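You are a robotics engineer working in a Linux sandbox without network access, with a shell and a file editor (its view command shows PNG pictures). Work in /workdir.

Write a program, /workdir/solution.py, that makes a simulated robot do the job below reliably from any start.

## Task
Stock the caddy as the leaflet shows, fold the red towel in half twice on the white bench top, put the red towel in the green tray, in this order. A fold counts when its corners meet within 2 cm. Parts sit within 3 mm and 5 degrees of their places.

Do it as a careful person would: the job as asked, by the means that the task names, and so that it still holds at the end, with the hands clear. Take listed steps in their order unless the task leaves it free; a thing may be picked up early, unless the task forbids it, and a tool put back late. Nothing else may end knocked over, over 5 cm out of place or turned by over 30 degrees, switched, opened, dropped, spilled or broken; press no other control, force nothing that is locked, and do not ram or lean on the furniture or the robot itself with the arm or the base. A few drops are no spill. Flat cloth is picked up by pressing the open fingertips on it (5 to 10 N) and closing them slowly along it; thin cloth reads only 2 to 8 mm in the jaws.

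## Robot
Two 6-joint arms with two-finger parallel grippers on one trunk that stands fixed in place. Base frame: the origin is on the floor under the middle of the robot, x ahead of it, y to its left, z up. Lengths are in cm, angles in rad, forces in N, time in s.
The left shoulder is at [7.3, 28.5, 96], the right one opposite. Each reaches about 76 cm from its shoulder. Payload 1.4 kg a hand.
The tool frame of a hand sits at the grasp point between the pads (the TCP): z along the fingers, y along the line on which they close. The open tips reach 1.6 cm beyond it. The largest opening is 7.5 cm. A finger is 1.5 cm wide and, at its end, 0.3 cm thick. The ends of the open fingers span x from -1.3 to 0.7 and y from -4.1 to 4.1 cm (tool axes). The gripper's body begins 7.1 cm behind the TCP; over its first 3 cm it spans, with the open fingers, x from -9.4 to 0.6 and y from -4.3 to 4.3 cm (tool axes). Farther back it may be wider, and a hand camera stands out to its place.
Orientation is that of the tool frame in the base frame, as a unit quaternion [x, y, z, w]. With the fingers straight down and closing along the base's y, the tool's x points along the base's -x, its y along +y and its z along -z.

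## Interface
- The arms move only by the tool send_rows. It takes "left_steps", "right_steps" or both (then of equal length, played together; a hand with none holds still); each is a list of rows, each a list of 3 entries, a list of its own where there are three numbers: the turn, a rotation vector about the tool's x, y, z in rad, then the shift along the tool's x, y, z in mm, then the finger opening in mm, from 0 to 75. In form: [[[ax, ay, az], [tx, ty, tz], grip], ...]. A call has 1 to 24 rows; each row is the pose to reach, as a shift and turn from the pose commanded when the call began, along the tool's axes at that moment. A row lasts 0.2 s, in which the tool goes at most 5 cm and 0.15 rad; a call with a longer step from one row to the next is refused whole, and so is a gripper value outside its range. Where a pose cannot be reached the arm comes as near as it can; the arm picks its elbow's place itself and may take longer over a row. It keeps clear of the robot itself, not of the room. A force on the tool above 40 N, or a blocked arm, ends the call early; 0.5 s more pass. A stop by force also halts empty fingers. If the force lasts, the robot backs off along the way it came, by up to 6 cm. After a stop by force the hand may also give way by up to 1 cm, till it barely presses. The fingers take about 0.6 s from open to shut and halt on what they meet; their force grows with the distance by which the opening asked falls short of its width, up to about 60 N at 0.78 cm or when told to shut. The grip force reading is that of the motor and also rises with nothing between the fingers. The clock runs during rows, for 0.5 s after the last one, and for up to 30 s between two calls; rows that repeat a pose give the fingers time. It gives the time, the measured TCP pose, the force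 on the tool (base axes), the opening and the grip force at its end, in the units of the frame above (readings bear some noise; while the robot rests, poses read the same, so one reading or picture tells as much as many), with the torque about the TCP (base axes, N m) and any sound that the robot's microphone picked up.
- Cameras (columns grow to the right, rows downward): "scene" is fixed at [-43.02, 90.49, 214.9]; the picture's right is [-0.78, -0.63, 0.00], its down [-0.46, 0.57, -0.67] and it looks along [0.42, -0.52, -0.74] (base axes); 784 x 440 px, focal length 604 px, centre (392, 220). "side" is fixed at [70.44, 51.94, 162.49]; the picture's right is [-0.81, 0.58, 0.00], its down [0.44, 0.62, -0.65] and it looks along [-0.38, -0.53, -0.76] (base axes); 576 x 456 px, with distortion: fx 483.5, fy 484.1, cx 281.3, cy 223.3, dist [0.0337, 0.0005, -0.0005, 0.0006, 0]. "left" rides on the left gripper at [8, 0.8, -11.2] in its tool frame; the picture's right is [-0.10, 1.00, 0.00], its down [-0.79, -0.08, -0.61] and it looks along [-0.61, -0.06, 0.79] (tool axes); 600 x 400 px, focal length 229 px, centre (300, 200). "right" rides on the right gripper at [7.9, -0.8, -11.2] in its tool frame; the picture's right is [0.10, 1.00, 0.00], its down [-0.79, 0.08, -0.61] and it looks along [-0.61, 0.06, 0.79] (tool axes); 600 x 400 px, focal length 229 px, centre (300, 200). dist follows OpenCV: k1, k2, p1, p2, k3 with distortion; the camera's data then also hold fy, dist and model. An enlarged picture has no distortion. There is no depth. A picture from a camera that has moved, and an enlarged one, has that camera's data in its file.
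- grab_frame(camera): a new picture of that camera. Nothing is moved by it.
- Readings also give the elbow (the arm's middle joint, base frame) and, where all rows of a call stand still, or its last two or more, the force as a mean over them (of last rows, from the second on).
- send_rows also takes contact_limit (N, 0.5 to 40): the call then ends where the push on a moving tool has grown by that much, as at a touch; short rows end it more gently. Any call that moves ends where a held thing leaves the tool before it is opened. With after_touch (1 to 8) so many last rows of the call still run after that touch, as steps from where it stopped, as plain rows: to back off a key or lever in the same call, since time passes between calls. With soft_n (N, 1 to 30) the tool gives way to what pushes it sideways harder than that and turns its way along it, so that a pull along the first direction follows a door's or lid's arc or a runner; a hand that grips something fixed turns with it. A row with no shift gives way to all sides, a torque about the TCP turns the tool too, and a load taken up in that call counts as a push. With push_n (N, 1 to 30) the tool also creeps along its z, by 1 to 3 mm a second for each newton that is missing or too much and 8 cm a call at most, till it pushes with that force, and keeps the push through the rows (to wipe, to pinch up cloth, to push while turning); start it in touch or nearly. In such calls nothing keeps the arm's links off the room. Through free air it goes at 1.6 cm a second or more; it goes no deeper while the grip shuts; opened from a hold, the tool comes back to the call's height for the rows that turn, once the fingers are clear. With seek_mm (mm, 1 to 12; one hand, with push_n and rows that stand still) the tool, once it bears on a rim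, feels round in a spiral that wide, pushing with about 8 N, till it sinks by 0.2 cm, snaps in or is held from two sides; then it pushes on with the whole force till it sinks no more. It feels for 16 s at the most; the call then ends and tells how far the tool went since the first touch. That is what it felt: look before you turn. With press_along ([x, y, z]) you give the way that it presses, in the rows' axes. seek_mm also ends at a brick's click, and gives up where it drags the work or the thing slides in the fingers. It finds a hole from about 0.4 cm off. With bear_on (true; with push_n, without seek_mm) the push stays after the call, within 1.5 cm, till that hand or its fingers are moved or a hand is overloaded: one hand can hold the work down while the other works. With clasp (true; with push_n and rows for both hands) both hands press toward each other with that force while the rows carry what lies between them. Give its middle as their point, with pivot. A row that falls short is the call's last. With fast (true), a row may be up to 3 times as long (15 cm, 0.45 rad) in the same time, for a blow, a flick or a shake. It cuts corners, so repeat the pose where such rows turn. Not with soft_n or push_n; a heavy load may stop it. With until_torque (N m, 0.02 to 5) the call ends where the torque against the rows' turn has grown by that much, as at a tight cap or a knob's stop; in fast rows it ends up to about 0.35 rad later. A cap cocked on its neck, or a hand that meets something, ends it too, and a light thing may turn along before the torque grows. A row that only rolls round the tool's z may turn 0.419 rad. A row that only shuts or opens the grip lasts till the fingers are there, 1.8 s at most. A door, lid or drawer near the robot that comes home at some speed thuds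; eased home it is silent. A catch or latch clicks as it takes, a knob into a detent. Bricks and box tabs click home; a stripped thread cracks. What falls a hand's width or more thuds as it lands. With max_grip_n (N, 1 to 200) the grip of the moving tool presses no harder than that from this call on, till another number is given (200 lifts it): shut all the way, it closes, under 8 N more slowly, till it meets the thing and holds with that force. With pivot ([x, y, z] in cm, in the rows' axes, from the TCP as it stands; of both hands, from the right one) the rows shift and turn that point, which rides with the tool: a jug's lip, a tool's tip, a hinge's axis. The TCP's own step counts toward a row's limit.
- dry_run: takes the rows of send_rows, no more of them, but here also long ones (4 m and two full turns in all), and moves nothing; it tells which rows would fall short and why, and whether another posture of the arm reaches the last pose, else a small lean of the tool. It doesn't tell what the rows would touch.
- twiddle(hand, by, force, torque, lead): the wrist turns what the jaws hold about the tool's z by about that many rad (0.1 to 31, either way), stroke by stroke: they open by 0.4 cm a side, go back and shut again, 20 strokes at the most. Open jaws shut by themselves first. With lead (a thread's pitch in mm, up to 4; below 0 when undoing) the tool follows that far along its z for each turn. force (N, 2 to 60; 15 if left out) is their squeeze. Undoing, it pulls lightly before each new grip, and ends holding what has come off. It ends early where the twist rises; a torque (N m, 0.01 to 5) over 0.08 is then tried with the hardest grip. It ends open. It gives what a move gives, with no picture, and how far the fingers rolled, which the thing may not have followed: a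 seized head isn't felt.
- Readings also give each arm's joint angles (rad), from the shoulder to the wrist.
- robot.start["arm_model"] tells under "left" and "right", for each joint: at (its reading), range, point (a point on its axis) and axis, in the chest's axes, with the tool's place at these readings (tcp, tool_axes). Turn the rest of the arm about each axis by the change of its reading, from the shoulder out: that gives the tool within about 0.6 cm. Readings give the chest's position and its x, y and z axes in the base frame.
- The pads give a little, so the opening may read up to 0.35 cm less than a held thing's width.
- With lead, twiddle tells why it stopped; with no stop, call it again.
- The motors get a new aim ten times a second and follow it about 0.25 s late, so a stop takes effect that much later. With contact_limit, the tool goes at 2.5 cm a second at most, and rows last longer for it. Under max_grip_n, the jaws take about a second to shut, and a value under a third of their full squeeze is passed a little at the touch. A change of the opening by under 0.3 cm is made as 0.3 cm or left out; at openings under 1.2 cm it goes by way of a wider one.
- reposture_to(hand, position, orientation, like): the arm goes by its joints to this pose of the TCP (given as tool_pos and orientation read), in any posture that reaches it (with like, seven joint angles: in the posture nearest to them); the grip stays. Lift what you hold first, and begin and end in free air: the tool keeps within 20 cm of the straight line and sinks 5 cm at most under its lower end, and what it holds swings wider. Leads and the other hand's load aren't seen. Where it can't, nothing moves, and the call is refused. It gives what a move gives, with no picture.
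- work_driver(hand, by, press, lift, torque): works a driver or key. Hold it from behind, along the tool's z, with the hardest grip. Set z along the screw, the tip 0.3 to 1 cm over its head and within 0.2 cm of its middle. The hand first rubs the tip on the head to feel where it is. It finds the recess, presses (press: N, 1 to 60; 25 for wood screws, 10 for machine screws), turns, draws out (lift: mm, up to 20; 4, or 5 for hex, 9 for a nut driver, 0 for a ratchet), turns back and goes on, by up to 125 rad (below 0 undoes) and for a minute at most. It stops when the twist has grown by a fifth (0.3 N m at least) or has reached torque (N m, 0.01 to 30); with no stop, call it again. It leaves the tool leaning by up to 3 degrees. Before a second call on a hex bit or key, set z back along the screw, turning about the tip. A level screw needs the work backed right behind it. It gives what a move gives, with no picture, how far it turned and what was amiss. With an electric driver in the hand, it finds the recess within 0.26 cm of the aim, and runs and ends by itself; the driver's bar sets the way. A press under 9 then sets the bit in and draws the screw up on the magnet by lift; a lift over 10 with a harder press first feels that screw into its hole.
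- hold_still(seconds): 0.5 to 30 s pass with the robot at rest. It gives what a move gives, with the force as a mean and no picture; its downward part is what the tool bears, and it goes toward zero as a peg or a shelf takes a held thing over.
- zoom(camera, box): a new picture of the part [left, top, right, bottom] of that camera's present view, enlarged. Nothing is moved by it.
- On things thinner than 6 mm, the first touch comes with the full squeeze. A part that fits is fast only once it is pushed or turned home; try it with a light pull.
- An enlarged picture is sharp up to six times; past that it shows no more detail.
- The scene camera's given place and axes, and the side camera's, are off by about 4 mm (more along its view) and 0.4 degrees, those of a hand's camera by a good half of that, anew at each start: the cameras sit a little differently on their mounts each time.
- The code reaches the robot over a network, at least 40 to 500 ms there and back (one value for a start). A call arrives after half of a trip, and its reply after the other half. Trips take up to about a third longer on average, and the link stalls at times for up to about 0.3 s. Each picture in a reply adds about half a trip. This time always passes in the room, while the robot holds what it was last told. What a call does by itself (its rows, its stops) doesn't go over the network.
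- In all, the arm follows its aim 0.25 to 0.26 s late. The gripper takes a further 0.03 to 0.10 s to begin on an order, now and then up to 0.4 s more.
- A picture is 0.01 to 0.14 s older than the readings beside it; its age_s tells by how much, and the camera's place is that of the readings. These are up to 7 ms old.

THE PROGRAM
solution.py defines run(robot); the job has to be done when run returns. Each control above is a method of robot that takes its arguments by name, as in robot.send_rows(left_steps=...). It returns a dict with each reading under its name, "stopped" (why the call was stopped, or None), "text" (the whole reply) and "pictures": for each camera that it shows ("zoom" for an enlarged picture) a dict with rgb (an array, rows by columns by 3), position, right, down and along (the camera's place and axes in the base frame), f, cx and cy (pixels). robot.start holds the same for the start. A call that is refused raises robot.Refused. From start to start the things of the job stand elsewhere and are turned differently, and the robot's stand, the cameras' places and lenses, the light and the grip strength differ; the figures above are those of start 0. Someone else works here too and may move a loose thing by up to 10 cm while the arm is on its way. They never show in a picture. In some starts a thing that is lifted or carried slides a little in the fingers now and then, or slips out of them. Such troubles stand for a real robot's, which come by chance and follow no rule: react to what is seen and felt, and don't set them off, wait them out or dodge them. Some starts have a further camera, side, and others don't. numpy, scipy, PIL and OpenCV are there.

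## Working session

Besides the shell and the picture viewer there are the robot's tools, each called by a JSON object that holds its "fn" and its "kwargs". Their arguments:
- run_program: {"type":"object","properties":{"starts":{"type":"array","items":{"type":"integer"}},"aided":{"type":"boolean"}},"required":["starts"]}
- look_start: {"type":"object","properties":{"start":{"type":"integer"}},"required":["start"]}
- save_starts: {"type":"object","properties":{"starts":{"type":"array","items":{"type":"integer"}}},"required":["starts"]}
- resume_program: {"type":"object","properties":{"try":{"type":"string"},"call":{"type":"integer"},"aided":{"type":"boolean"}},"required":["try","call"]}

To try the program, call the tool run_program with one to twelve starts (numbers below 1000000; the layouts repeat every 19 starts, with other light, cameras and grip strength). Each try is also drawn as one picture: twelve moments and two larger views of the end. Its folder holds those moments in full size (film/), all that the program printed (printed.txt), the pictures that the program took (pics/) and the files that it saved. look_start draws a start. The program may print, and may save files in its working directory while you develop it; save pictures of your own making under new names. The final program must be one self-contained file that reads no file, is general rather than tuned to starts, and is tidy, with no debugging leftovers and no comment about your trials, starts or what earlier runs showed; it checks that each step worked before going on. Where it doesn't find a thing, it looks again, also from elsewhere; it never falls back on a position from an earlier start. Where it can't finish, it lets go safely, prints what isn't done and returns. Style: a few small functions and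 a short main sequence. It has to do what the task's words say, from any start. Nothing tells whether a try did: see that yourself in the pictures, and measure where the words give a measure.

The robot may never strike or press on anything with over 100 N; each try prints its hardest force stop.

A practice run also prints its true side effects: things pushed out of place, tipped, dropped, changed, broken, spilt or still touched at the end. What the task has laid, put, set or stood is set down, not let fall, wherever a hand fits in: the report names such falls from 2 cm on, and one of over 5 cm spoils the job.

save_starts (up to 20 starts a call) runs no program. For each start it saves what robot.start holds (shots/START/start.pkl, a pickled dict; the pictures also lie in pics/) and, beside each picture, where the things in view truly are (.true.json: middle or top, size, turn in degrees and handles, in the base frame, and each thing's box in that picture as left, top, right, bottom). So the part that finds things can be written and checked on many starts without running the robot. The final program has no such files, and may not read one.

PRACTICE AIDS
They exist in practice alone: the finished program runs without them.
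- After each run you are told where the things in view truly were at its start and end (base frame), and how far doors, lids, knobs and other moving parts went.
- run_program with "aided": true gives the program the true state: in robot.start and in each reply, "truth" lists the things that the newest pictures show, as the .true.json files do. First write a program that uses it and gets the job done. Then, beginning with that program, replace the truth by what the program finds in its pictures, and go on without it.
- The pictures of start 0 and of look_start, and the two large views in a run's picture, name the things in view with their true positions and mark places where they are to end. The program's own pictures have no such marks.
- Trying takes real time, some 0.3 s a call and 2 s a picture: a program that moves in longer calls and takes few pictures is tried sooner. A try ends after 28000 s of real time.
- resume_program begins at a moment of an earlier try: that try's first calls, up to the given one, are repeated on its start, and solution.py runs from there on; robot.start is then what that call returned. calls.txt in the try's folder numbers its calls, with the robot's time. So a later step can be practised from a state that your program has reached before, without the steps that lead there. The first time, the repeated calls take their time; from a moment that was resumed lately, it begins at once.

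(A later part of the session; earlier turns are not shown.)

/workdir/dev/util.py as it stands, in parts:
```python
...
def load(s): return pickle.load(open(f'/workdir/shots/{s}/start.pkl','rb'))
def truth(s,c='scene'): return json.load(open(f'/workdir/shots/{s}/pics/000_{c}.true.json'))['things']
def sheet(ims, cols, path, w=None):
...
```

```bash
cd /workdir; cat src/b_vision.py; cat dev/lib.py dev/util.py
```

```text
# ---------------------------------------------------------------- pictures

# Colours as (red over green, blue over yellow), in logarithms against the bench top, with their spread.
COLOURS = {"horn": (1.05, -0.65, 0.2), "lotion": (0.62, -1.1, 0.16), "spray": (0.3, 0.55, 0.2),
           "teal": (-0.7, 0.45, 0.17), "grey": (-0.09, 0.2, 0.09), "pink": (0.48, 0.04, 0.12),
           "green": (-0.55, -0.08, 0.18), "blue": (-0.4, 0.7, 0.17), "yellow": (0.17, -1.15, 0.16),
           "towel": (0.55, -0.25, 0.22), "tray": (-0.45, -0.08, 0.18)}


class View:
    """A picture with its camera's pose."""

    def __init__(self, picture, T, white):
        self.rgb = picture["rgb"].astype(np.float32)
        self.T, self.f = T, picture["f"]
        self.centre = np.array([picture["cx"], picture["cy"]])
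        self.size = np.array(self.rgb.shape[1::-1])
        self.white = self.bench_colour() if white is None else white
        r, g, b = np.log((cv2.GaussianBlur(self.rgb, (0, 0), 0.7) + 15) / (self.white + 15)).transpose(2, 0, 1)
        self.hue = np.dstack([r - g, b - (r + g) / 2])
        self.light = (r + g + b) / 3
        self.maps = {}

    def bench_colour(self):
        uv = self.project(grid(np.arange(36, 70), np.arange(-55, 56), [BENCH])[:, :, 0])
        seen = self.sample(self.rgb, uv).reshape(-1, 3)
        pale = seen[(seen.min(1) > 0.6 * seen.max(1)) & (seen.mean(1) > 70)]
        return np.median(pale if len(pale) > 20 else self.rgb.reshape(-1, 3), 0)

    def project(self, points):
        p = apply(inv(self.T), points)
        return self.centre + self.f * p[..., :2] / np.maximum(p[..., 2:], 0.5)

    def rays(self, uv):
        d = (np.asarray(uv) - self.centre) / self.f
        return np.concatenate([d, np.ones_like(d[..., :1])], -1) @ self.T[:3, :3].T

    def on_level(self, uv, z):
        d = self.rays(uv)
        return self.T[:3, 3] + d * (z - self.T[2, 3]) / np.minimum(d[..., 2:], -0.01)

    def inside(self, uv, margin=2):
        return ((uv > margin) & (uv < self.size - margin)).all(-1)

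    @staticmethod
    def sample(image, uv):
        return cv2.remap(image, np.clip(uv - 0.5, -9e3, 9e3).astype(np.float32), None, cv2.INTER_LINEAR)

    def like(self, colour):
        """For each pixel, how much it looks like the colour, from 0 to 1."""
        if colour not in self.maps:
            *hue, spread = COLOURS[colour]
            u = unit(np.array(hue))
            along, across = self.hue @ u / norm(hue), self.hue @ [-u[1], u[0]]
            alike = np.clip((along - 0.3) / 0.4, 0, 1) * np.exp(-0.5 * (across / spread) ** 2)
            if colour == "grey":
                alike *= np.clip(3.2 - along, 0, 1) * np.clip((self.light + 1.15) / 0.2, 0, 1)
            self.maps[colour] = alike.astype(np.float32)
        return self.maps[colour]


def find_edges(view, colour, uv, normal, reach):
    """Along each normal, the distance in pixels to where the colour ends, and how plain that edge is."""
    steps = np.arange(-np.ceil(reach) - 4, np.ceil(reach) + 4.1, 0.5)
    line = uv[:, None] + normal[:, None] * steps[:, None]
    aside = normal[:, None, ::-1] * [1, -1]
    rgb = sum(view.sample(view.rgb, line + k * aside) for k in (-1, 0, 1)) / (3 * view.white.mean())
    sharp = norm(ndimage.gaussian_filter1d(rgb, 1.6, 1, order=1), axis=2)
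    if colour:
        fall = -ndimage.gaussian_filter1d(view.sample(view.like(colour), line), 4, 1, order=1)
        score = np.clip(fall * 14, 0, 1) * sharp
    else:
        score = sharp
    k = (score * np.exp(-0.5 * (steps / reach) ** 2))[:, 8:-8].argmax(1) + 8
    rows = np.arange(len(uv))
    a, b, c = (sharp[rows, k + i] for i in (-1, 0, 1))
    fine = np.clip((a - c) / np.minimum(2 * (a - 2 * b + c), -1e-6), -1.5, 1.5)
    plain = np.clip(score[rows, k] / 0.012 - 0.3, 0, 1) * view.inside(line[:, 0]) * view.inside(line[:, -1])
    return steps[k] + fine / 2, plain


def fit_outline(view, outline, T0, prior, reach):
    """Refine a thing's pose from its edges.

    outline(eye) gives (colour, points, outward normals) in the thing's frame; prior is the covariance
    of a twist in that frame. Returns the twist, its covariance and the share of the edges that fit.
    """
    x = np.zeros(6)
    known = inv(prior + 1e-10 * np.eye(6))
    scale = view.f / norm(view.T[:3, 3] - T0[:3, 3])
    blur = max(0.6, view.f / 700)
    for width in np.geomspace(max(reach * scale, 3), 2.5 * blur, 6):
        T = nudged(T0, x)
        points, found, normals, weights = [], [], [], []
        for colour, P, N in outline(apply(inv(T), view.T[:3, 3])):
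            uv = view.project(apply(T, P[:, 0]))
            if not view.inside(uv).any():
                continue
            normal = unit(view.project(apply(T, P[:, 1])) - uv)[:, ::-1] * [1, -1]
            normal *= np.sign(((view.project(apply(T, P[:, 0] + 0.02 * N)) - uv) * normal).sum(1, keepdims=True))
            off, plain = find_edges(view, colour, uv, normal, width)
            keep = view.inside(uv, 6)
            points.append(P[keep, 0])
            found.append((uv + normal * off[:, None])[keep])
            normals.append(normal[keep])
            weights.append(plain[keep])
        if sum(map(len, points)) < 10:
            return x * 0, prior, 0.0
        points, found, normals, weights = map(np.concatenate, (points, found, normals, weights))

        def miss(x):
            return ((view.project(apply(nudged(T0, x), points)) - found) * normals).sum(1)

        J = np.stack([(miss(x + d) - miss(x)) / 1e-4 for d in 1e-4 * np.eye(6)], 1)
        noise = max(blur, width / 3) ** 2 * max(1, len(points) / 40)
        for _ in range(5):
            r = miss(x)
            w = weights / (1 + (r / (0.35 * width)) ** 2) ** 2 / noise
            information = J.T @ (J * w[:, None]) + known
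            x = x - np.linalg.solve(information, J.T @ (w * r) + known @ x)
    return x, inv(information), float(np.mean(weights * (abs(miss(x)) < 2 * blur)))


# ---------------------------------------------------------------- the caddy

# Pockets in the leaflet's order: place in the caddy's frame (on its top, x toward the back row) and radius.
POCKETS = {"spray": (6.2, -7.0, 1.85), "lotion": (6.2, 0.0, 2.35), "horn": (6.2, 7.0, 2.1),
           "grey": (0.0, -5.0, None), "teal": (0.0, 5.0, None),
           "yellow": (-5.8, -8.1, 1.4), "blue": (-5.8, -2.7, 1.4), "green": (-5.8, 2.7, 1.4), "pink": (-5.8, 8.1, 1.4)}
CADDY, SLOT, RIM, POCKET_DEPTH = (9.5, 11.0, 3.0), (1.2, 4.2), 0.4, 2.5


def rim(name, out):
    """Points round a pocket, that far out from its edge, and their outward normals."""
    x, y, radius = POCKETS[name]
    if radius:
        N = np.c_[ray(np.arange(0, 360, 12)), np.zeros(30)]
        return [x, y, 0] + N * (radius + out), N
    long = [(s * (SLOT[0] + out), t, 0, s, 0, 0) for s in (-1, 1) for t in np.linspace(-3.9, 3.9, 12)]
    short = [(t, s * (SLOT[1] + out), 0, 0, s, 0) for s in (-1, 1) for t in np.linspace(-0.9, 0.9, 5)]
    both = np.array(long + short)
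    return [x, y, 0] + both[:, :3], both[:, 3:]


def segments(points, along):
    """Short pieces of an edge: each point with a second one a little farther along the edge."""
    return np.stack([points, points + 0.02 * np.asarray(along)], 1)


def rims_outline(names):
    parts = []
    for name in names:
        (inner, N), (outer, _) = rim(name, 0), rim(name, RIM)
        along = np.cross(np.r_[N, N], UP)
        parts.append((name, segments(np.r_[inner, outer], along), np.r_[-N, N]))
    return lambda eye: parts


def search_caddy(view, names, near, span, yaws, slack):
    """The caddy's pose where its coloured rims fit the picture best, and how well they do."""
    cell, pad = 0.25, 52
    axis = np.arange(-span - pad * cell, span + pad * cell, cell)
    plane = grid(near[0] + axis, near[1] + axis, [BENCH + CADDY[2]])[:, :, 0]
    uv = view.project(plane)
    maps = {n: cv2.GaussianBlur(view.sample(view.like(n), uv), (0, 0), slack / cell) for n in names}
    size, best = len(axis) - 2 * pad, (-1.0, None)
    for yaw in yaws:
        def around(name, out):
            cells = np.rint(apply(standing((0, 0), yaw), rim(name, out)[0][::2])[:, :2] / cell).astype(int) + pad
            return np.mean([maps[name][i:i + size, j:j + size] for i, j in cells], 0)

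        score = np.mean([np.sqrt(np.clip(around(n, RIM / 2) - around(n, -1.1), 0, 1)) for n in names], 0)
        i, j = np.unravel_index(score.argmax(), score.shape)
        if score[i, j] > best[0]:
            best = score[i, j], standing(plane[i + pad, j + pad], yaw, BENCH + CADDY[2])
    return best[1], float(best[0])
import glob
from util import load,truth,sheet,pic,pickle,Image,json
for _f in sorted(glob.glob('/workdir/src/[a-y]_*.py')): exec(compile(open(_f).read(),_f,'exec'))
np.set_printoptions(precision=2,suppress=True,linewidth=170)
def camT(c): return pose(c['position'],Rotation.from_matrix(np.stack([c['right'],c['down'],c['along']],1)).as_matrix())
def bench_of(s): return np.array([t for t in truth(s) if t['name']=='white bench top'][0]['top'])
def draw(view,outline,T,k=1,im=None,col=(0,255,0)):
    if im is None: im=cv2.resize(view.rgb.astype(np.uint8),None,fx=k,fy=k,interpolation=cv2.INTER_CUBIC)
    for c,P,N in outline(apply(inv(T),view.T[:3,3])):
        for p in view.project(apply(T,P[:,0])): cv2.circle(im,tuple(np.clip(np.rint((p*k-.5)*8),-1e6,1e6).astype(int)),6,col if c else (255,255,255),-1,cv2.LINE_AA,3)
    return im
import pickle, json, numpy as np, cv2
from PIL import Image
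def load(s): return pickle.load(open(f'/workdir/shots/{s}/start.pkl','rb'))
def truth(s,c='scene'): return json.load(open(f'/workdir/shots/{s}/pics/000_{c}.true.json'))['things']
def sheet(ims, cols, path, w=None):
    H=max(i.shape[0] for i in ims); W=max(i.shape[1] for i in ims)
    rows=(len(ims)+cols-1)//cols
    o=np.zeros((rows*H,cols*W,3),np.uint8)
    for k,i in enumerate(ims):
        if i.ndim==2: i=np.dstack([i]*3)
        r,c=divmod(k,cols); o[r*H:r*H+i.shape[0],c*W:c*W+i.shape[1]]=i
    if w: o=cv2.resize(o,(w,int(o.shape[0]*w/o.shape[1])),interpolation=cv2.INTER_AREA)
    Image.fromarray(o).save(path)
def proj(c,P):
    d=np.asarray(P,float)-c['position'];z=d@c['along']
    x=d@c['right']/z;y=d@c['down']/z
    if 'dist' in c:
        k1,k2,p1,p2,k3=c['dist'];r=x*x+y*y;g=1+k1*r+k2*r*r+k3*r**3
        x,y=x*g+2*p1*x*y+p2*(r+2*x*x),y*g+p1*(r+2*y*y)+2*p2*x*y
    return np.stack([c['cx']+c['f']*x,c['cy']+c.get('fy',c['f'])*y],-1)
def rect(c,x0,x1,y0,y1,z,res):
    X,Y=np.meshgrid(np.arange(x1,x0,-res),np.arange(y1,y0,-res),indexing='ij')
    uv=proj(c,np.stack([X,Y,X*0+z],-1)).astype(np.float32)-.5
    return cv2.remap(c['rgb'],uv[...,0],uv[...,1],cv2.INTER_CUBIC)
def pic(path):
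    c={k:(np.array(v) if isinstance(v,list) else v) for k,v in json.load(open(path+'.json')).items()}
    c['rgb']=np.array(Image.open(path+'.png').convert('RGB'));return c
```

```bash
cd /workdir; cat dev/kin0.py dev/x0.py; cat dev/fit1.py; cat dev/show.py
```

```text
import numpy as np
from scipy.spatial.transform import Rotation as Rot
def pose(p,R):
    T=np.eye(4);T[:3,:3]=R;T[:3,3]=p;return T
def rd(r,h): return pose(r[h+'_tool_pos'],Rot.from_quat(r[h+'_orientation']).as_matrix())
def fk(m,q,frames=False):
    T=np.eye(4);F=[]
    for i in range(7):
        if i==2: F.append(T.copy());continue
        a=np.array(m['axis'][i]);a=a/np.linalg.norm(a);p=np.array(m['point'][i])+[0,0,96]
        R=Rot.from_rotvec(a*(q[i]-m['at'][i])).as_matrix()
        T=T@pose(p-R@p,R);F.append(T.copy())
    T0=pose(np.array(m['tcp'])+[0,0,96],Rot.from_matrix(np.array(m['tool_axes']).T).as_matrix())
    return (T@T0,F) if frames else T@T0
def tool(p,yaw=0,tilt=0,lean=0):
    R=Rot.from_euler('ZYX',[yaw,-tilt,lean],degrees=True).as_matrix()@np.diag([-1.,1,-1])
    return pose(p,R)
def rows(A,B,grip,step=4.0,ang=0.12):
    D=np.linalg.inv(A)@B; rv=Rot.from_matrix(D[:3,:3]).as_rotvec(); t=D[:3,3]
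    n=int(max(1,np.ceil(np.linalg.norm(t)/step),np.ceil(np.linalg.norm(rv)/ang)))
    return [[(rv*k/n).tolist(),(t*10*k/n).tolist(),grip] for k in range(1,n+1)]
SIDE={'left':1,'right':-1}
LO=np.array([-2.58,-1.535,0.035,-1.535,0.035,-2.059]);HI=np.array([3.01,2.059,3.05,1.535,3.106,2.059])
def ik(h,T):
    s=SIDE[h];R=T[:3,:3];W=T[:3,3]-R@[4.4,0,16.63]-[6,30*s,96]
    az=np.arctan2(W[1],W[0]);er=np.array([np.cos(az),np.sin(az),0]);et=np.array([-er[1],er[0],0])
    z=R[:,2];pitch=np.arctan2(-z[2],z@er);side=np.arcsin(z@et)
    r=np.hypot(W[0],W[1])-2-7.4*np.cos(pitch);hh=W[2]+7.4*np.sin(pitch)
    d=np.hypot(r,hh);L1=26.4;L2=np.hypot(24.5,6)
    if d>L1+L2 or d<2: return None
    bend=np.arccos((d*d-L1*L1-L2*L2)/(2*L1*L2))
    q2=np.arctan2(r,hh)-np.arctan2(L2*np.sin(bend),L1+L2*np.cos(bend))
    q4=bend+np.arctan2(6,24.5)
    q5=pitch-q2-q4+np.pi/2
    x0=-np.sin(pitch)*er-np.cos(pitch)*np.array([0,0,1.]);y0=np.cross(z,x0)
    roll=np.arctan2(R[:,0]@y0,R[:,0]@x0)
    return np.array([-s*az,q2,q4,q5,np.pi/2+s*side,-s*roll])
def ok(h,T,m=0.05):
    q=ik(h,T); return q is not None and (q>LO+m).all() and (q<HI-m).all()
import pickle,time
class X:
    def __init__(s,robot):
        s.robot=robot;s.r=robot.start;s.log=[];s.grip={'left':75,'right':75}
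        s.cmd={h:rd(s.r,h) for h in SIDE};s.cams=dict(robot.start['pictures']);s.t0=time.time()
    def T(s,h): return rd(s.r,h)
    def towel(s): return [t for t in s.r['truth'] if t['name']=='red towel'][0]
    def bench(s): return np.array([t for t in s.r['truth'] if t['name']=='white bench top'][0]['top'])
    def path(s,P,grip=None,**kw):
        n=len(next(iter(P.values())))
        if grip: s.grip.update(grip)
        for a in range(0,n,24):
            args={}
            for h in P:
                A=np.linalg.inv(s.cmd[h]);R=[]
                for T in P[h][a:a+24]:
                    D=A@T;R.append([Rot.from_matrix(D[:3,:3]).as_rotvec().tolist(),(D[:3,3]*10).tolist(),s.grip[h]])
                args[h+'_steps']=R;s.cmd[h]=P[h][a:a+24][-1]
            s.r=s.robot.send_rows(**args,**kw)
            if s.r['stopped'] or 'push_n' in kw:
                for h in P: s.cmd[h]=s.T(h)
            if s.r['stopped']: print('STOP',s.r['stopped']);break
    def go(s,grip=None,step=3.5,**kw):
        G={h:kw.pop(h) for h in SIDE if h in kw};n=1;D={}
        for h in G:
            G[h]=G[h] if isinstance(G[h],list) else [G[h]]
            for T in G[h]:
                if not ok(h,T,0): print('unreachable',h,T[:3,3].round(1),ik(h,T))
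        P={h:[] for h in G};prev={h:s.cmd[h] for h in G}
        for k in range(len(next(iter(G.values())))):
            n=1
            for h in G:
                d=np.linalg.inv(prev[h])@G[h][k];D[h]=(Rot.from_matrix(d[:3,:3]).as_rotvec(),d[:3,3])
                n=max(n,int(np.ceil(np.linalg.norm(D[h][0])/.12)),int(np.ceil(np.linalg.norm(D[h][1])/step)))
            for h in G:
                P[h]+=[prev[h]@pose(D[h][1]*i/n,Rot.from_rotvec(D[h][0]*i/n).as_matrix()) for i in range(1,n+1)];prev[h]=G[h][k]
        s.path(P,grip,**kw)
    def close(s,hands,widths,**kw):
        s.r=s.robot.send_rows(**{h+'_steps':[[[0,0,0],[0,0,0],float(w)] for w in widths] for h in hands},**kw)
        for h in hands: s.grip[h]=float(widths[-1])
        if 'push_n' in kw:
            for h in hands: s.cmd[h]=s.T(h)
    def snap(s,cam,box=None,tag=''):
        r=s.robot.grab_frame(camera=cam) if box is None else s.robot.zoom(camera=cam,box=box)
        p=r['pictures'][cam if box is None else 'zoom']
        s.log.append(dict(tag=tag,cam=cam,pic=p,truth=r.get('truth'),r={k:v for k,v in s.r.items() if k not in('pictures','truth','arm_model')}))
        if 'truth' in r: s.r['truth']=r['truth']
    def zoom(s,cam,P,rad,tag=''):
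        c=s.cams[cam];H,W=c['rgb'].shape[:2];d=np.array(P)-c['position'];z=d@c['along']
        u=c['cx']+c['f']*(d@c['right'])/z;v=c['cy']+c['f']*(d@c['down'])/z;w=c['f']*rad/z
        s.snap(cam,[max(0,u-w),max(0,v-w),min(W,u+w),min(H,v+w)],tag)
    def say(s,tag):
        r=s.r;t=[t for t in r['truth'] if t['name']=='red towel']
        print(tag,r['t'],round(time.time()-s.t0),*[f"{h[0]}:{r[h+'_tool_pos']} F{r[h+'_ft_force']} w{r[h+'_width']}" for h in SIDE],*([t[0]['own_corners'],t[0]['lies_open'],t[0]['top_z']] if t else []))
    def save(s): pickle.dump(s.log,open('log.pkl','wb'))
from fit0 import *
D=pickle.load(open('cal.pkl','rb'))
def info(c,T,C):
    P=np.concatenate([rim(n,.2)[0] for n in POCK])+C
    q=proj(withT(c,T),P);ok_=(q>0).all(1)&(q[:,0]<600)&(q[:,1]<400);P=P[ok_]
    J=np.stack([((proj(withT(c,nudge(T,np.eye(6)[i]*1e-4)),P)-proj(withT(c,T),P))/1e-4).ravel() for i in range(6)],1)
    return np.linalg.cholesky(J.T@J/len(P)).T*229/c['f']
def diff(A,B):
    D=np.linalg.inv(A)@B;return np.r_[Rot.from_matrix(D[:3,:3]).as_rotvec(),D[:3,3]]
for s in D:
    m=load(s)['arm_model']['right']
    C=np.array([t for t in truth(s) if t['name']=='white bench top'][0]['top'])+[-8.5,-37.5,3]
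    E=[]
    for e,T,n,_ in D[s]:
        q=np.array(e['r']['right_joint angles']);T0,F=fk(m,q,True)
        ax=[F[i][:3,:3]@m['axis'][i] for i in range(7)];pt=[F[i][:3,:3]@(np.array(m['point'][i])+[0,0,96])+F[i][:3,3] for i in range(7)]
        W=T0[:3,3]-T0[:3,:3]@[4.4,0,10]
        ms=[(1.0,W,7),(.5,pt[4],4),(1.0,(pt[3]+pt[4])/2,4),(1.2,(pt[1]+pt[3])/2,2)]
        tau=np.array([sum(np.cross(p-pt[i],[0,0,-9.8*mm])@ax[i]/100 for mm,p,k in ms if i<k) for i in range(7)])
        E.append((q,np.linalg.inv(T0)@camT(e['pic']),T,info(e['pic'],T,C),tau,e['tag']))
    J=[0,1,3,4,5,6]
    def pred(x,q,X,tau):
        qq=q.copy();qq[J]+=x[:6]+x[18:24]*tau[J]+x[24:30]*np.tanh(tau[J]/.05)+x[30:36]*(q[J]-np.array([0,.2,1.6,1.1,1.57,0]))
        B=pose([6,-30,92],np.eye(3))
        return nudge(B,x[6:12])@np.linalg.inv(B)@fk(m,qq)@nudge(X,x[12:18])
    for name,use in [('off',[0]),('off+cam',[0,2]),('off+cam+base',[0,1,2]),('off+cam+comp',[0,2,3]),('off+cam+comp+back',[0,2,3,4]),('all',[0,1,2,3,4]),('all+scale',[0,1,2,3,4,5])]:
        sig=np.concatenate([np.array(v)*(1 if k in use else 1e-4) for k,v in enumerate([[.05]*6,[.01]*3+[.5]*3,[.004]*3+[.25]*3,[.02]*6,[.01]*6,[.02]*6])])
        f=lambda y:np.concatenate([L@diff(T,pred(y*sig,q,X,tau))/.5 for q,X,T,L,tau,_ in E]+[y])
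        r=least_squares(f,np.zeros(36),max_nfev=8);x=r.x*sig
        res=np.array([diff(T,pred(x,q,X,tau)) for q,X,T,L,tau,_ in E])
        print(s,name,'px',np.sqrt((r.fun[:-36]**2).sum()/len(E)).round(2)*.5,'rot',np.degrees(res[:,:3].std(0)),'pos',res[:,3:].std(0))
        if name in('off+cam','all'):print('    off',np.degrees(x[:6]),'base',np.degrees(x[6:9]),x[9:12],'cam',np.degrees(x[12:15]),x[15:18],'\n    comp',np.degrees(x[18:24]),'back',np.degrees(x[24:30]))
import sys,glob
from util import *
d=glob.glob(f'/workdir/runs/{sys.argv[1]}')[0]
L=pickle.load(open(d+'/log.pkl','rb'))
idx=eval(sys.argv[2]) if len(sys.argv)>2 else range(len(L))
ims=[]
for k in idx:
    if k>=len(L): continue
    i=L[k]['pic']['rgb']
    h,w=i.shape[:2]
    if w>1.5*h: i=i[:,(w-int(1.5*h))//2:][:,:int(1.5*h)]
    i=cv2.resize(i,(int(i.shape[1]*340/h),340),interpolation=cv2.INTER_AREA).copy()
    cv2.putText(i,f"{k} {L[k]['cam']} {L[k]['tag']}",(5,18),0,.55,(255,255,0),1);ims.append(i)
sheet(ims,3,'/workdir/v/'+(sys.argv[3] if len(sys.argv)>3 else 'a')+'.png')
```

View /workdir/start0/pics/000_scene.png

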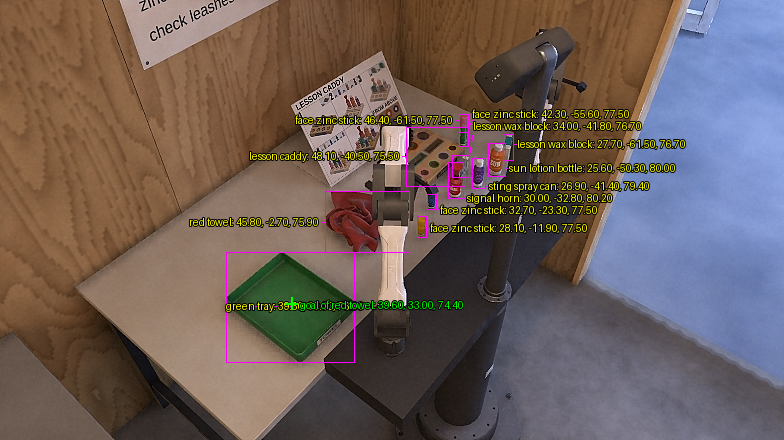

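```bash
cd /workdir/dev; python3 - <<'E'
from util import *
import json
print(json.dumps(truth(0),indent=None)[:5000])
ims=[load(s)['pictures']['scene']['rgb'] for s in range(19)]
sheet(ims[:12],3,'/workdir/v/a.png',w=1900)
sheet(ims[12:],3,'/workdir/v/b.png',w=1900)
for s in range(19):
    L=load(s);print(s,list(L['pictures']),[ (k,np.round(L['pictures'][k]['position']).tolist(),round(L['pictures'][k]['f'])) for k in ('scene','side') if k in L['pictures']],L['left_tool_pos'],L['right_tool_pos'])
E
```

```text
[{"name": "signal horn", "centre": [30.0, -32.8, 80.2], "size": [4.0, 4.0, 12.5], "yaw": 179.0, "tilt": 0, "foot_top_z": [74.0, 86.5], "box": [448, 162, 463, 198]}, {"name": "sun lotion bottle", "centre": [25.6, -50.3, 80.0], "size": [4.5, 4.5, 12.0], "yaw": -160.0, "tilt": 0, "foot_top_z": [74.0, 86.0], "box": [488, 143, 505, 176]}, {"name": "sting spray can", "centre": [26.9, -41.4, 79.4], "size": [3.5, 3.5, 10.9], "yaw": -7.0, "tilt": 0, "foot_top_z": [74.0, 84.9], "box": [472, 158, 485, 188]}, {"name": "lesson wax block", "centre": [27.7, -61.5, 76.7], "size": [8.2, 2.2, 5.5], "yaw": -65.0, "tilt": 0, "foot_top_z": [74.0, 79.5], "box": [503, 134, 513, 160]}, {"name": "lesson wax block", "centre": [34.0, -41.8, 76.7], "size": [8.2, 2.2, 5.5], "yaw": 98.0, "tilt": 0, "foot_top_z": [74.0, 79.5], "box": [452, 155, 469, 177]}, {"name": "face zinc stick", "centre": [46.4, -61.5, 77.5], "size": [2.6, 2.6, 7.1], "yaw": 45.0, "tilt": 0, "foot_top_z": [74.0, 81.1], "box": [459, 114, 468, 132]}, {"name": "face zinc stick", "centre": [42.3, -55.6, 77.5], "size": [2.6, 2.6, 7.1], "yaw": -101.0, "tilt": 0, "foot_top_z": [74.0, 81.1], "box": [459, 127, 468, 146]}, {"name": "face zinc stick", "centre": [32.7, -23.3, 77.5], "size": [2.6, 2.6, 7.1], "yaw": 30.0, "tilt": 0, "foot_top_z":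 [74.0, 81.1], "box": [427, 194, 436, 209]}, {"name": "face zinc stick", "centre": [28.1, -11.9, 77.5], "size": [2.6, 2.6, 7.1], "yaw": -30.0, "tilt": 0, "foot_top_z": [74.0, 81.1], "box": [417, 216, 426, 237]}, {"name": "red towel", "centre": [45.8, -2.7, 75.9], "corners": [[34.5, 2.8, 74.3], [35.0, -15.9, 74.3], [56.1, -11.5, 75.5], [54.1, 3.3, 76.1]], "top_z": 79.5, "own_corners": [[34.5, 2.8, 74.3], [49.3, 1.8, 74.3], [60.0, -5.6, 77.5], [35.0, -15.9, 74.3]], "lies_open": 0.35, "box": [325, 191, 409, 252]}, {"name": "white bench top", "top": [56.6, -3.0, 74.0], "size": [138.0, 72.0], "yaw": -90.0}, {"name": "green tray", "top": [39.6, 33.0, 74.4], "size": [21.0, 28.0], "yaw": -90.0}, {"name": "green tray", "centre": [39.6, 33.0, 76.0], "size": [22.0, 29.0, 4.0], "yaw": -90.0, "tilt": 0, "foot_top_z": [74.0, 78.0], "box": [226, 252, 354, 362]}, {"name": "lesson caddy", "centre": [48.1, -40.5, 75.5], "size": [22.0, 19.0, 3.0], "yaw": -90.0, "tilt": 0, "foot_top_z": [74.0, 77.0], "box": [406, 127, 465, 186]}]
0 ['scene', 'right', 'left', 'side'] [('scene', [-43.0, 90.0, 215.0], 604), ('side', [70.0, 52.0, 162.0], 484)] [27.31, -1.17, 96.43] [18.55, -63.09, 96.37]
1 ['scene', 'right', 'left', 'side'] [('scene', [-88.0, 147.0, 225.0], 604), ('side', [-27.0, 78.0, 196.0], 572)] [27.36, 3.56, 96.67] [27.29, -28.55, 96.38]
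2 ['scene', 'right', 'left', 'side'] [('scene', [17.0, -51.0, 174.0], 459), ('side', [30.0, 62.0, 174.0], 390)] [26.88, 5.15, 96.42] [22.87, -49.58, 100.4]
3 ['scene', 'right', 'left', 'side'] [('scene', [66.0, 68.0, 160.0], 409), ('side', [6.0, 12.0, 187.0], 454)] [27.17, -1.23, 96.41] [18.4, -52.99, 101.88]
4 ['scene', 'right', 'left', 'side'] [('scene', [-12.0, -77.0, 150.0], 604), ('side', [56.0, 76.0, 150.0], 440)] [27.34, -2.3, 96.5] [30.63, -32.87, 96.36]
5 ['scene', 'right', 'left', 'side'] [('scene', [-26.0, -61.0, 142.0], 542), ('side', [46.0, 88.0, 142.0], 436)] [26.65, 5.84, 96.44] [31.23, -24.25, 99.98]
6 ['scene', 'right', 'left', 'side'] [('scene', [73.0, -51.0, 172.0], 341), ('side', [-48.0, 107.0, 207.0], 613)] [27.05, 4.35, 96.42] [31.94, -27.86, 102.87]
7 ['scene', 'right', 'left', 'side'] [('scene', [-16.0, -67.0, 154.0], 548), ('side', [68.0, -60.0, 172.0], 378)] [26.76, 5.2, 96.43] [31.56, -23.68, 96.34]
8 ['scene', 'right', 'left', 'side'] [('scene', [81.0, 69.0, 148.0], 486), ('side', [11.0, 13.0, 190.0], 375)] [27.19, -1.15, 96.52] [32.76, -42.1, 96.33]
9 ['scene', 'right', 'left', 'side'] [('scene', [77.0, 75.0, 158.0], 426), ('side', [-55.0, 101.0, 204.0], 613)] [27.33, 0.45, 96.44] [18.87, -52.37, 96.43]
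10 ['scene', 'right', 'left', 'side'] [('scene', [2.0, -1.0, 149.0], 337), ('side', [79.0, -63.0, 179.0], 405)] [27.4, 0.42, 96.45] [31.11, -24.29, 101.34]
11 ['scene', 'right', 'left', 'side'] [('scene', [3.0, -1.0, 149.0], 302), ('side', [66.0, 49.0, 175.0], 378)] [27.19, -1.74, 96.48] [29.11, -26.59, 101.28]
12 ['scene', 'right', 'left', 'side'] [('scene', [44.0, 73.0, 163.0], 345), ('side', [89.0, 108.0, 225.0], 613)] [27.24, 2.85, 96.46] [31.19, -24.15, 96.36]
13 ['scene', 'right', 'left', 'side'] [('scene', [78.0, 44.0, 173.0], 493), ('side', [21.0, 14.0, 192.0], 354)] [27.24, 2.8, 96.46] [33.29, -30.68, 96.34]
14 ['scene', 'right', 'left', 'side'] [('scene', [57.0, 67.0, 168.0], 438), ('side', [21.0, -12.0, 192.0], 459)] [27.32, 1.55, 96.44] [25.69, -59.04, 96.45]
15 ['scene', 'right', 'left', 'side'] [('scene', [-36.0, -96.0, 166.0], 604), ('side', [71.0, 69.0, 147.0], 433)] [27.21, -1.36, 96.51] [27.69, -36.65, 100.61]
16 ['scene', 'right', 'left', 'side'] [('scene', [77.0, 55.0, 170.0], 483), ('side', [5.0, 1.0, 190.0], 448)] [27.06, 1.35, 96.36] [20.7, -51.57, 96.29]
17 ['scene', 'right', 'left', 'side'] [('scene', [80.0, 100.0, 168.0], 604), ('side', [20.0, 17.0, 191.0], 392)] [27.38, 0.74, 96.46] [35.0, -35.35, 96.29]
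18 ['scene', 'right', 'left', 'side'] [('scene', [29.0, 73.0, 162.0], 382), ('side', [-60.0, -96.0, 214.0], 613)] [27.4, -0.65, 96.5] [27.84, -33.72, 96.35]
```

View /workdir/v/a.png

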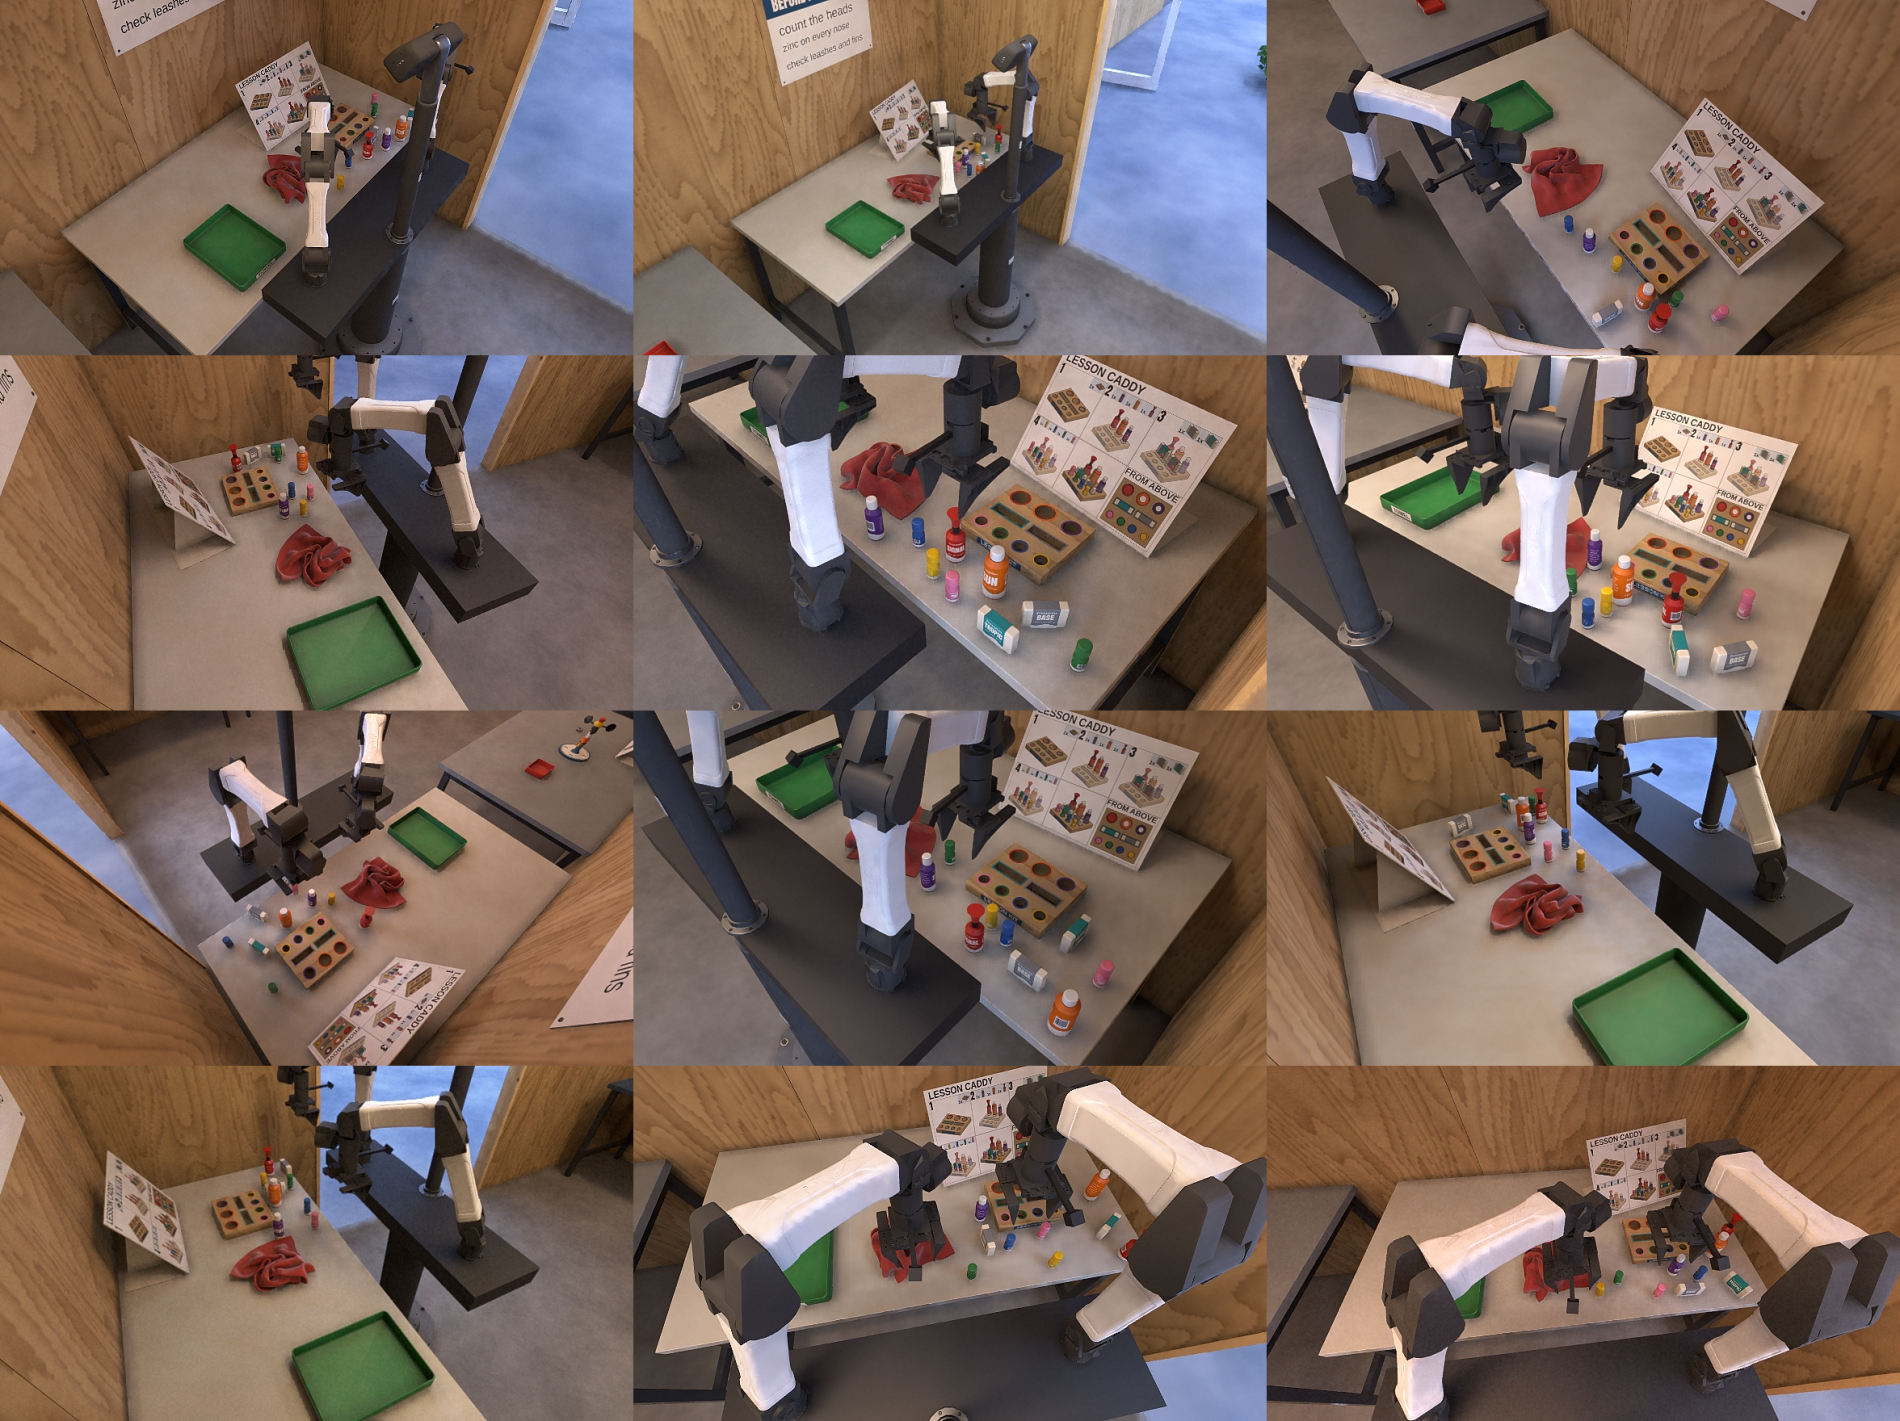

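```bash
cd /workdir/dev; python3 show.py 003_start7 "range(0,44,4)" c; python3 - <<'E'
from util import *
L=pickle.load(open('/workdir/runs/003_start7/log.pkl','rb'))
print([(i,e['tag'],e['cam']) for i,e in enumerate(L)])
E
```

```text
[(0, 'cal', 'right'), (1, 'cal', 'right'), (2, 'cal', 'right'), (3, 'cal', 'right'), (4, 'hand', 'scene'), (5, 'cal', 'right'), (6, 'cal', 'right'), (7, 'zcad', 'right'), (8, 'cal', 'right'), (9, 'cal', 'right'), (10, 'hand', 'scene'), (11, 'cal', 'right'), (12, 'cal', 'right'), (13, 'cal', 'right'), (14, 'cal', 'right'), (15, 'hand', 'scene'), (16, 'zcad', 'right'), (17, 'cal', 'right'), (18, 'cal', 'right'), (19, 'cal', 'right'), (20, 'cal', 'right'), (21, 'hand', 'scene'), (22, 'cal', 'right'), (23, 'cal', 'right'), (24, 'zcad', 'right'), (25, 'cal', 'right'), (26, 'cal', 'right'), (27, 'cal', 'right'), (28, 'cal', 'right'), (29, 'cal', 'right'), (30, 'cal', 'right'), (31, 'hand', 'scene'), (32, 'zcad', 'right'), (33, 'cal', 'right'), (34, 'cal', 'right'), (35, 'cal', 'right'), (36, 'cal', 'right'), (37, 'hand', 'scene'), (38, 'cal', 'right'), (39, 'cal', 'right'), (40, 'zcad', 'right'), (41, 'cal', 'right'), (42, 'cal', 'right'), (43, 'hand', 'scene'), (44, 'cal', 'right'), (45, 'cal', 'right'), (46, 'cal', 'right'), (47, 'cal', 'right'), (48, 'hand', 'scene'), (49, 'zcad', 'right')]
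```

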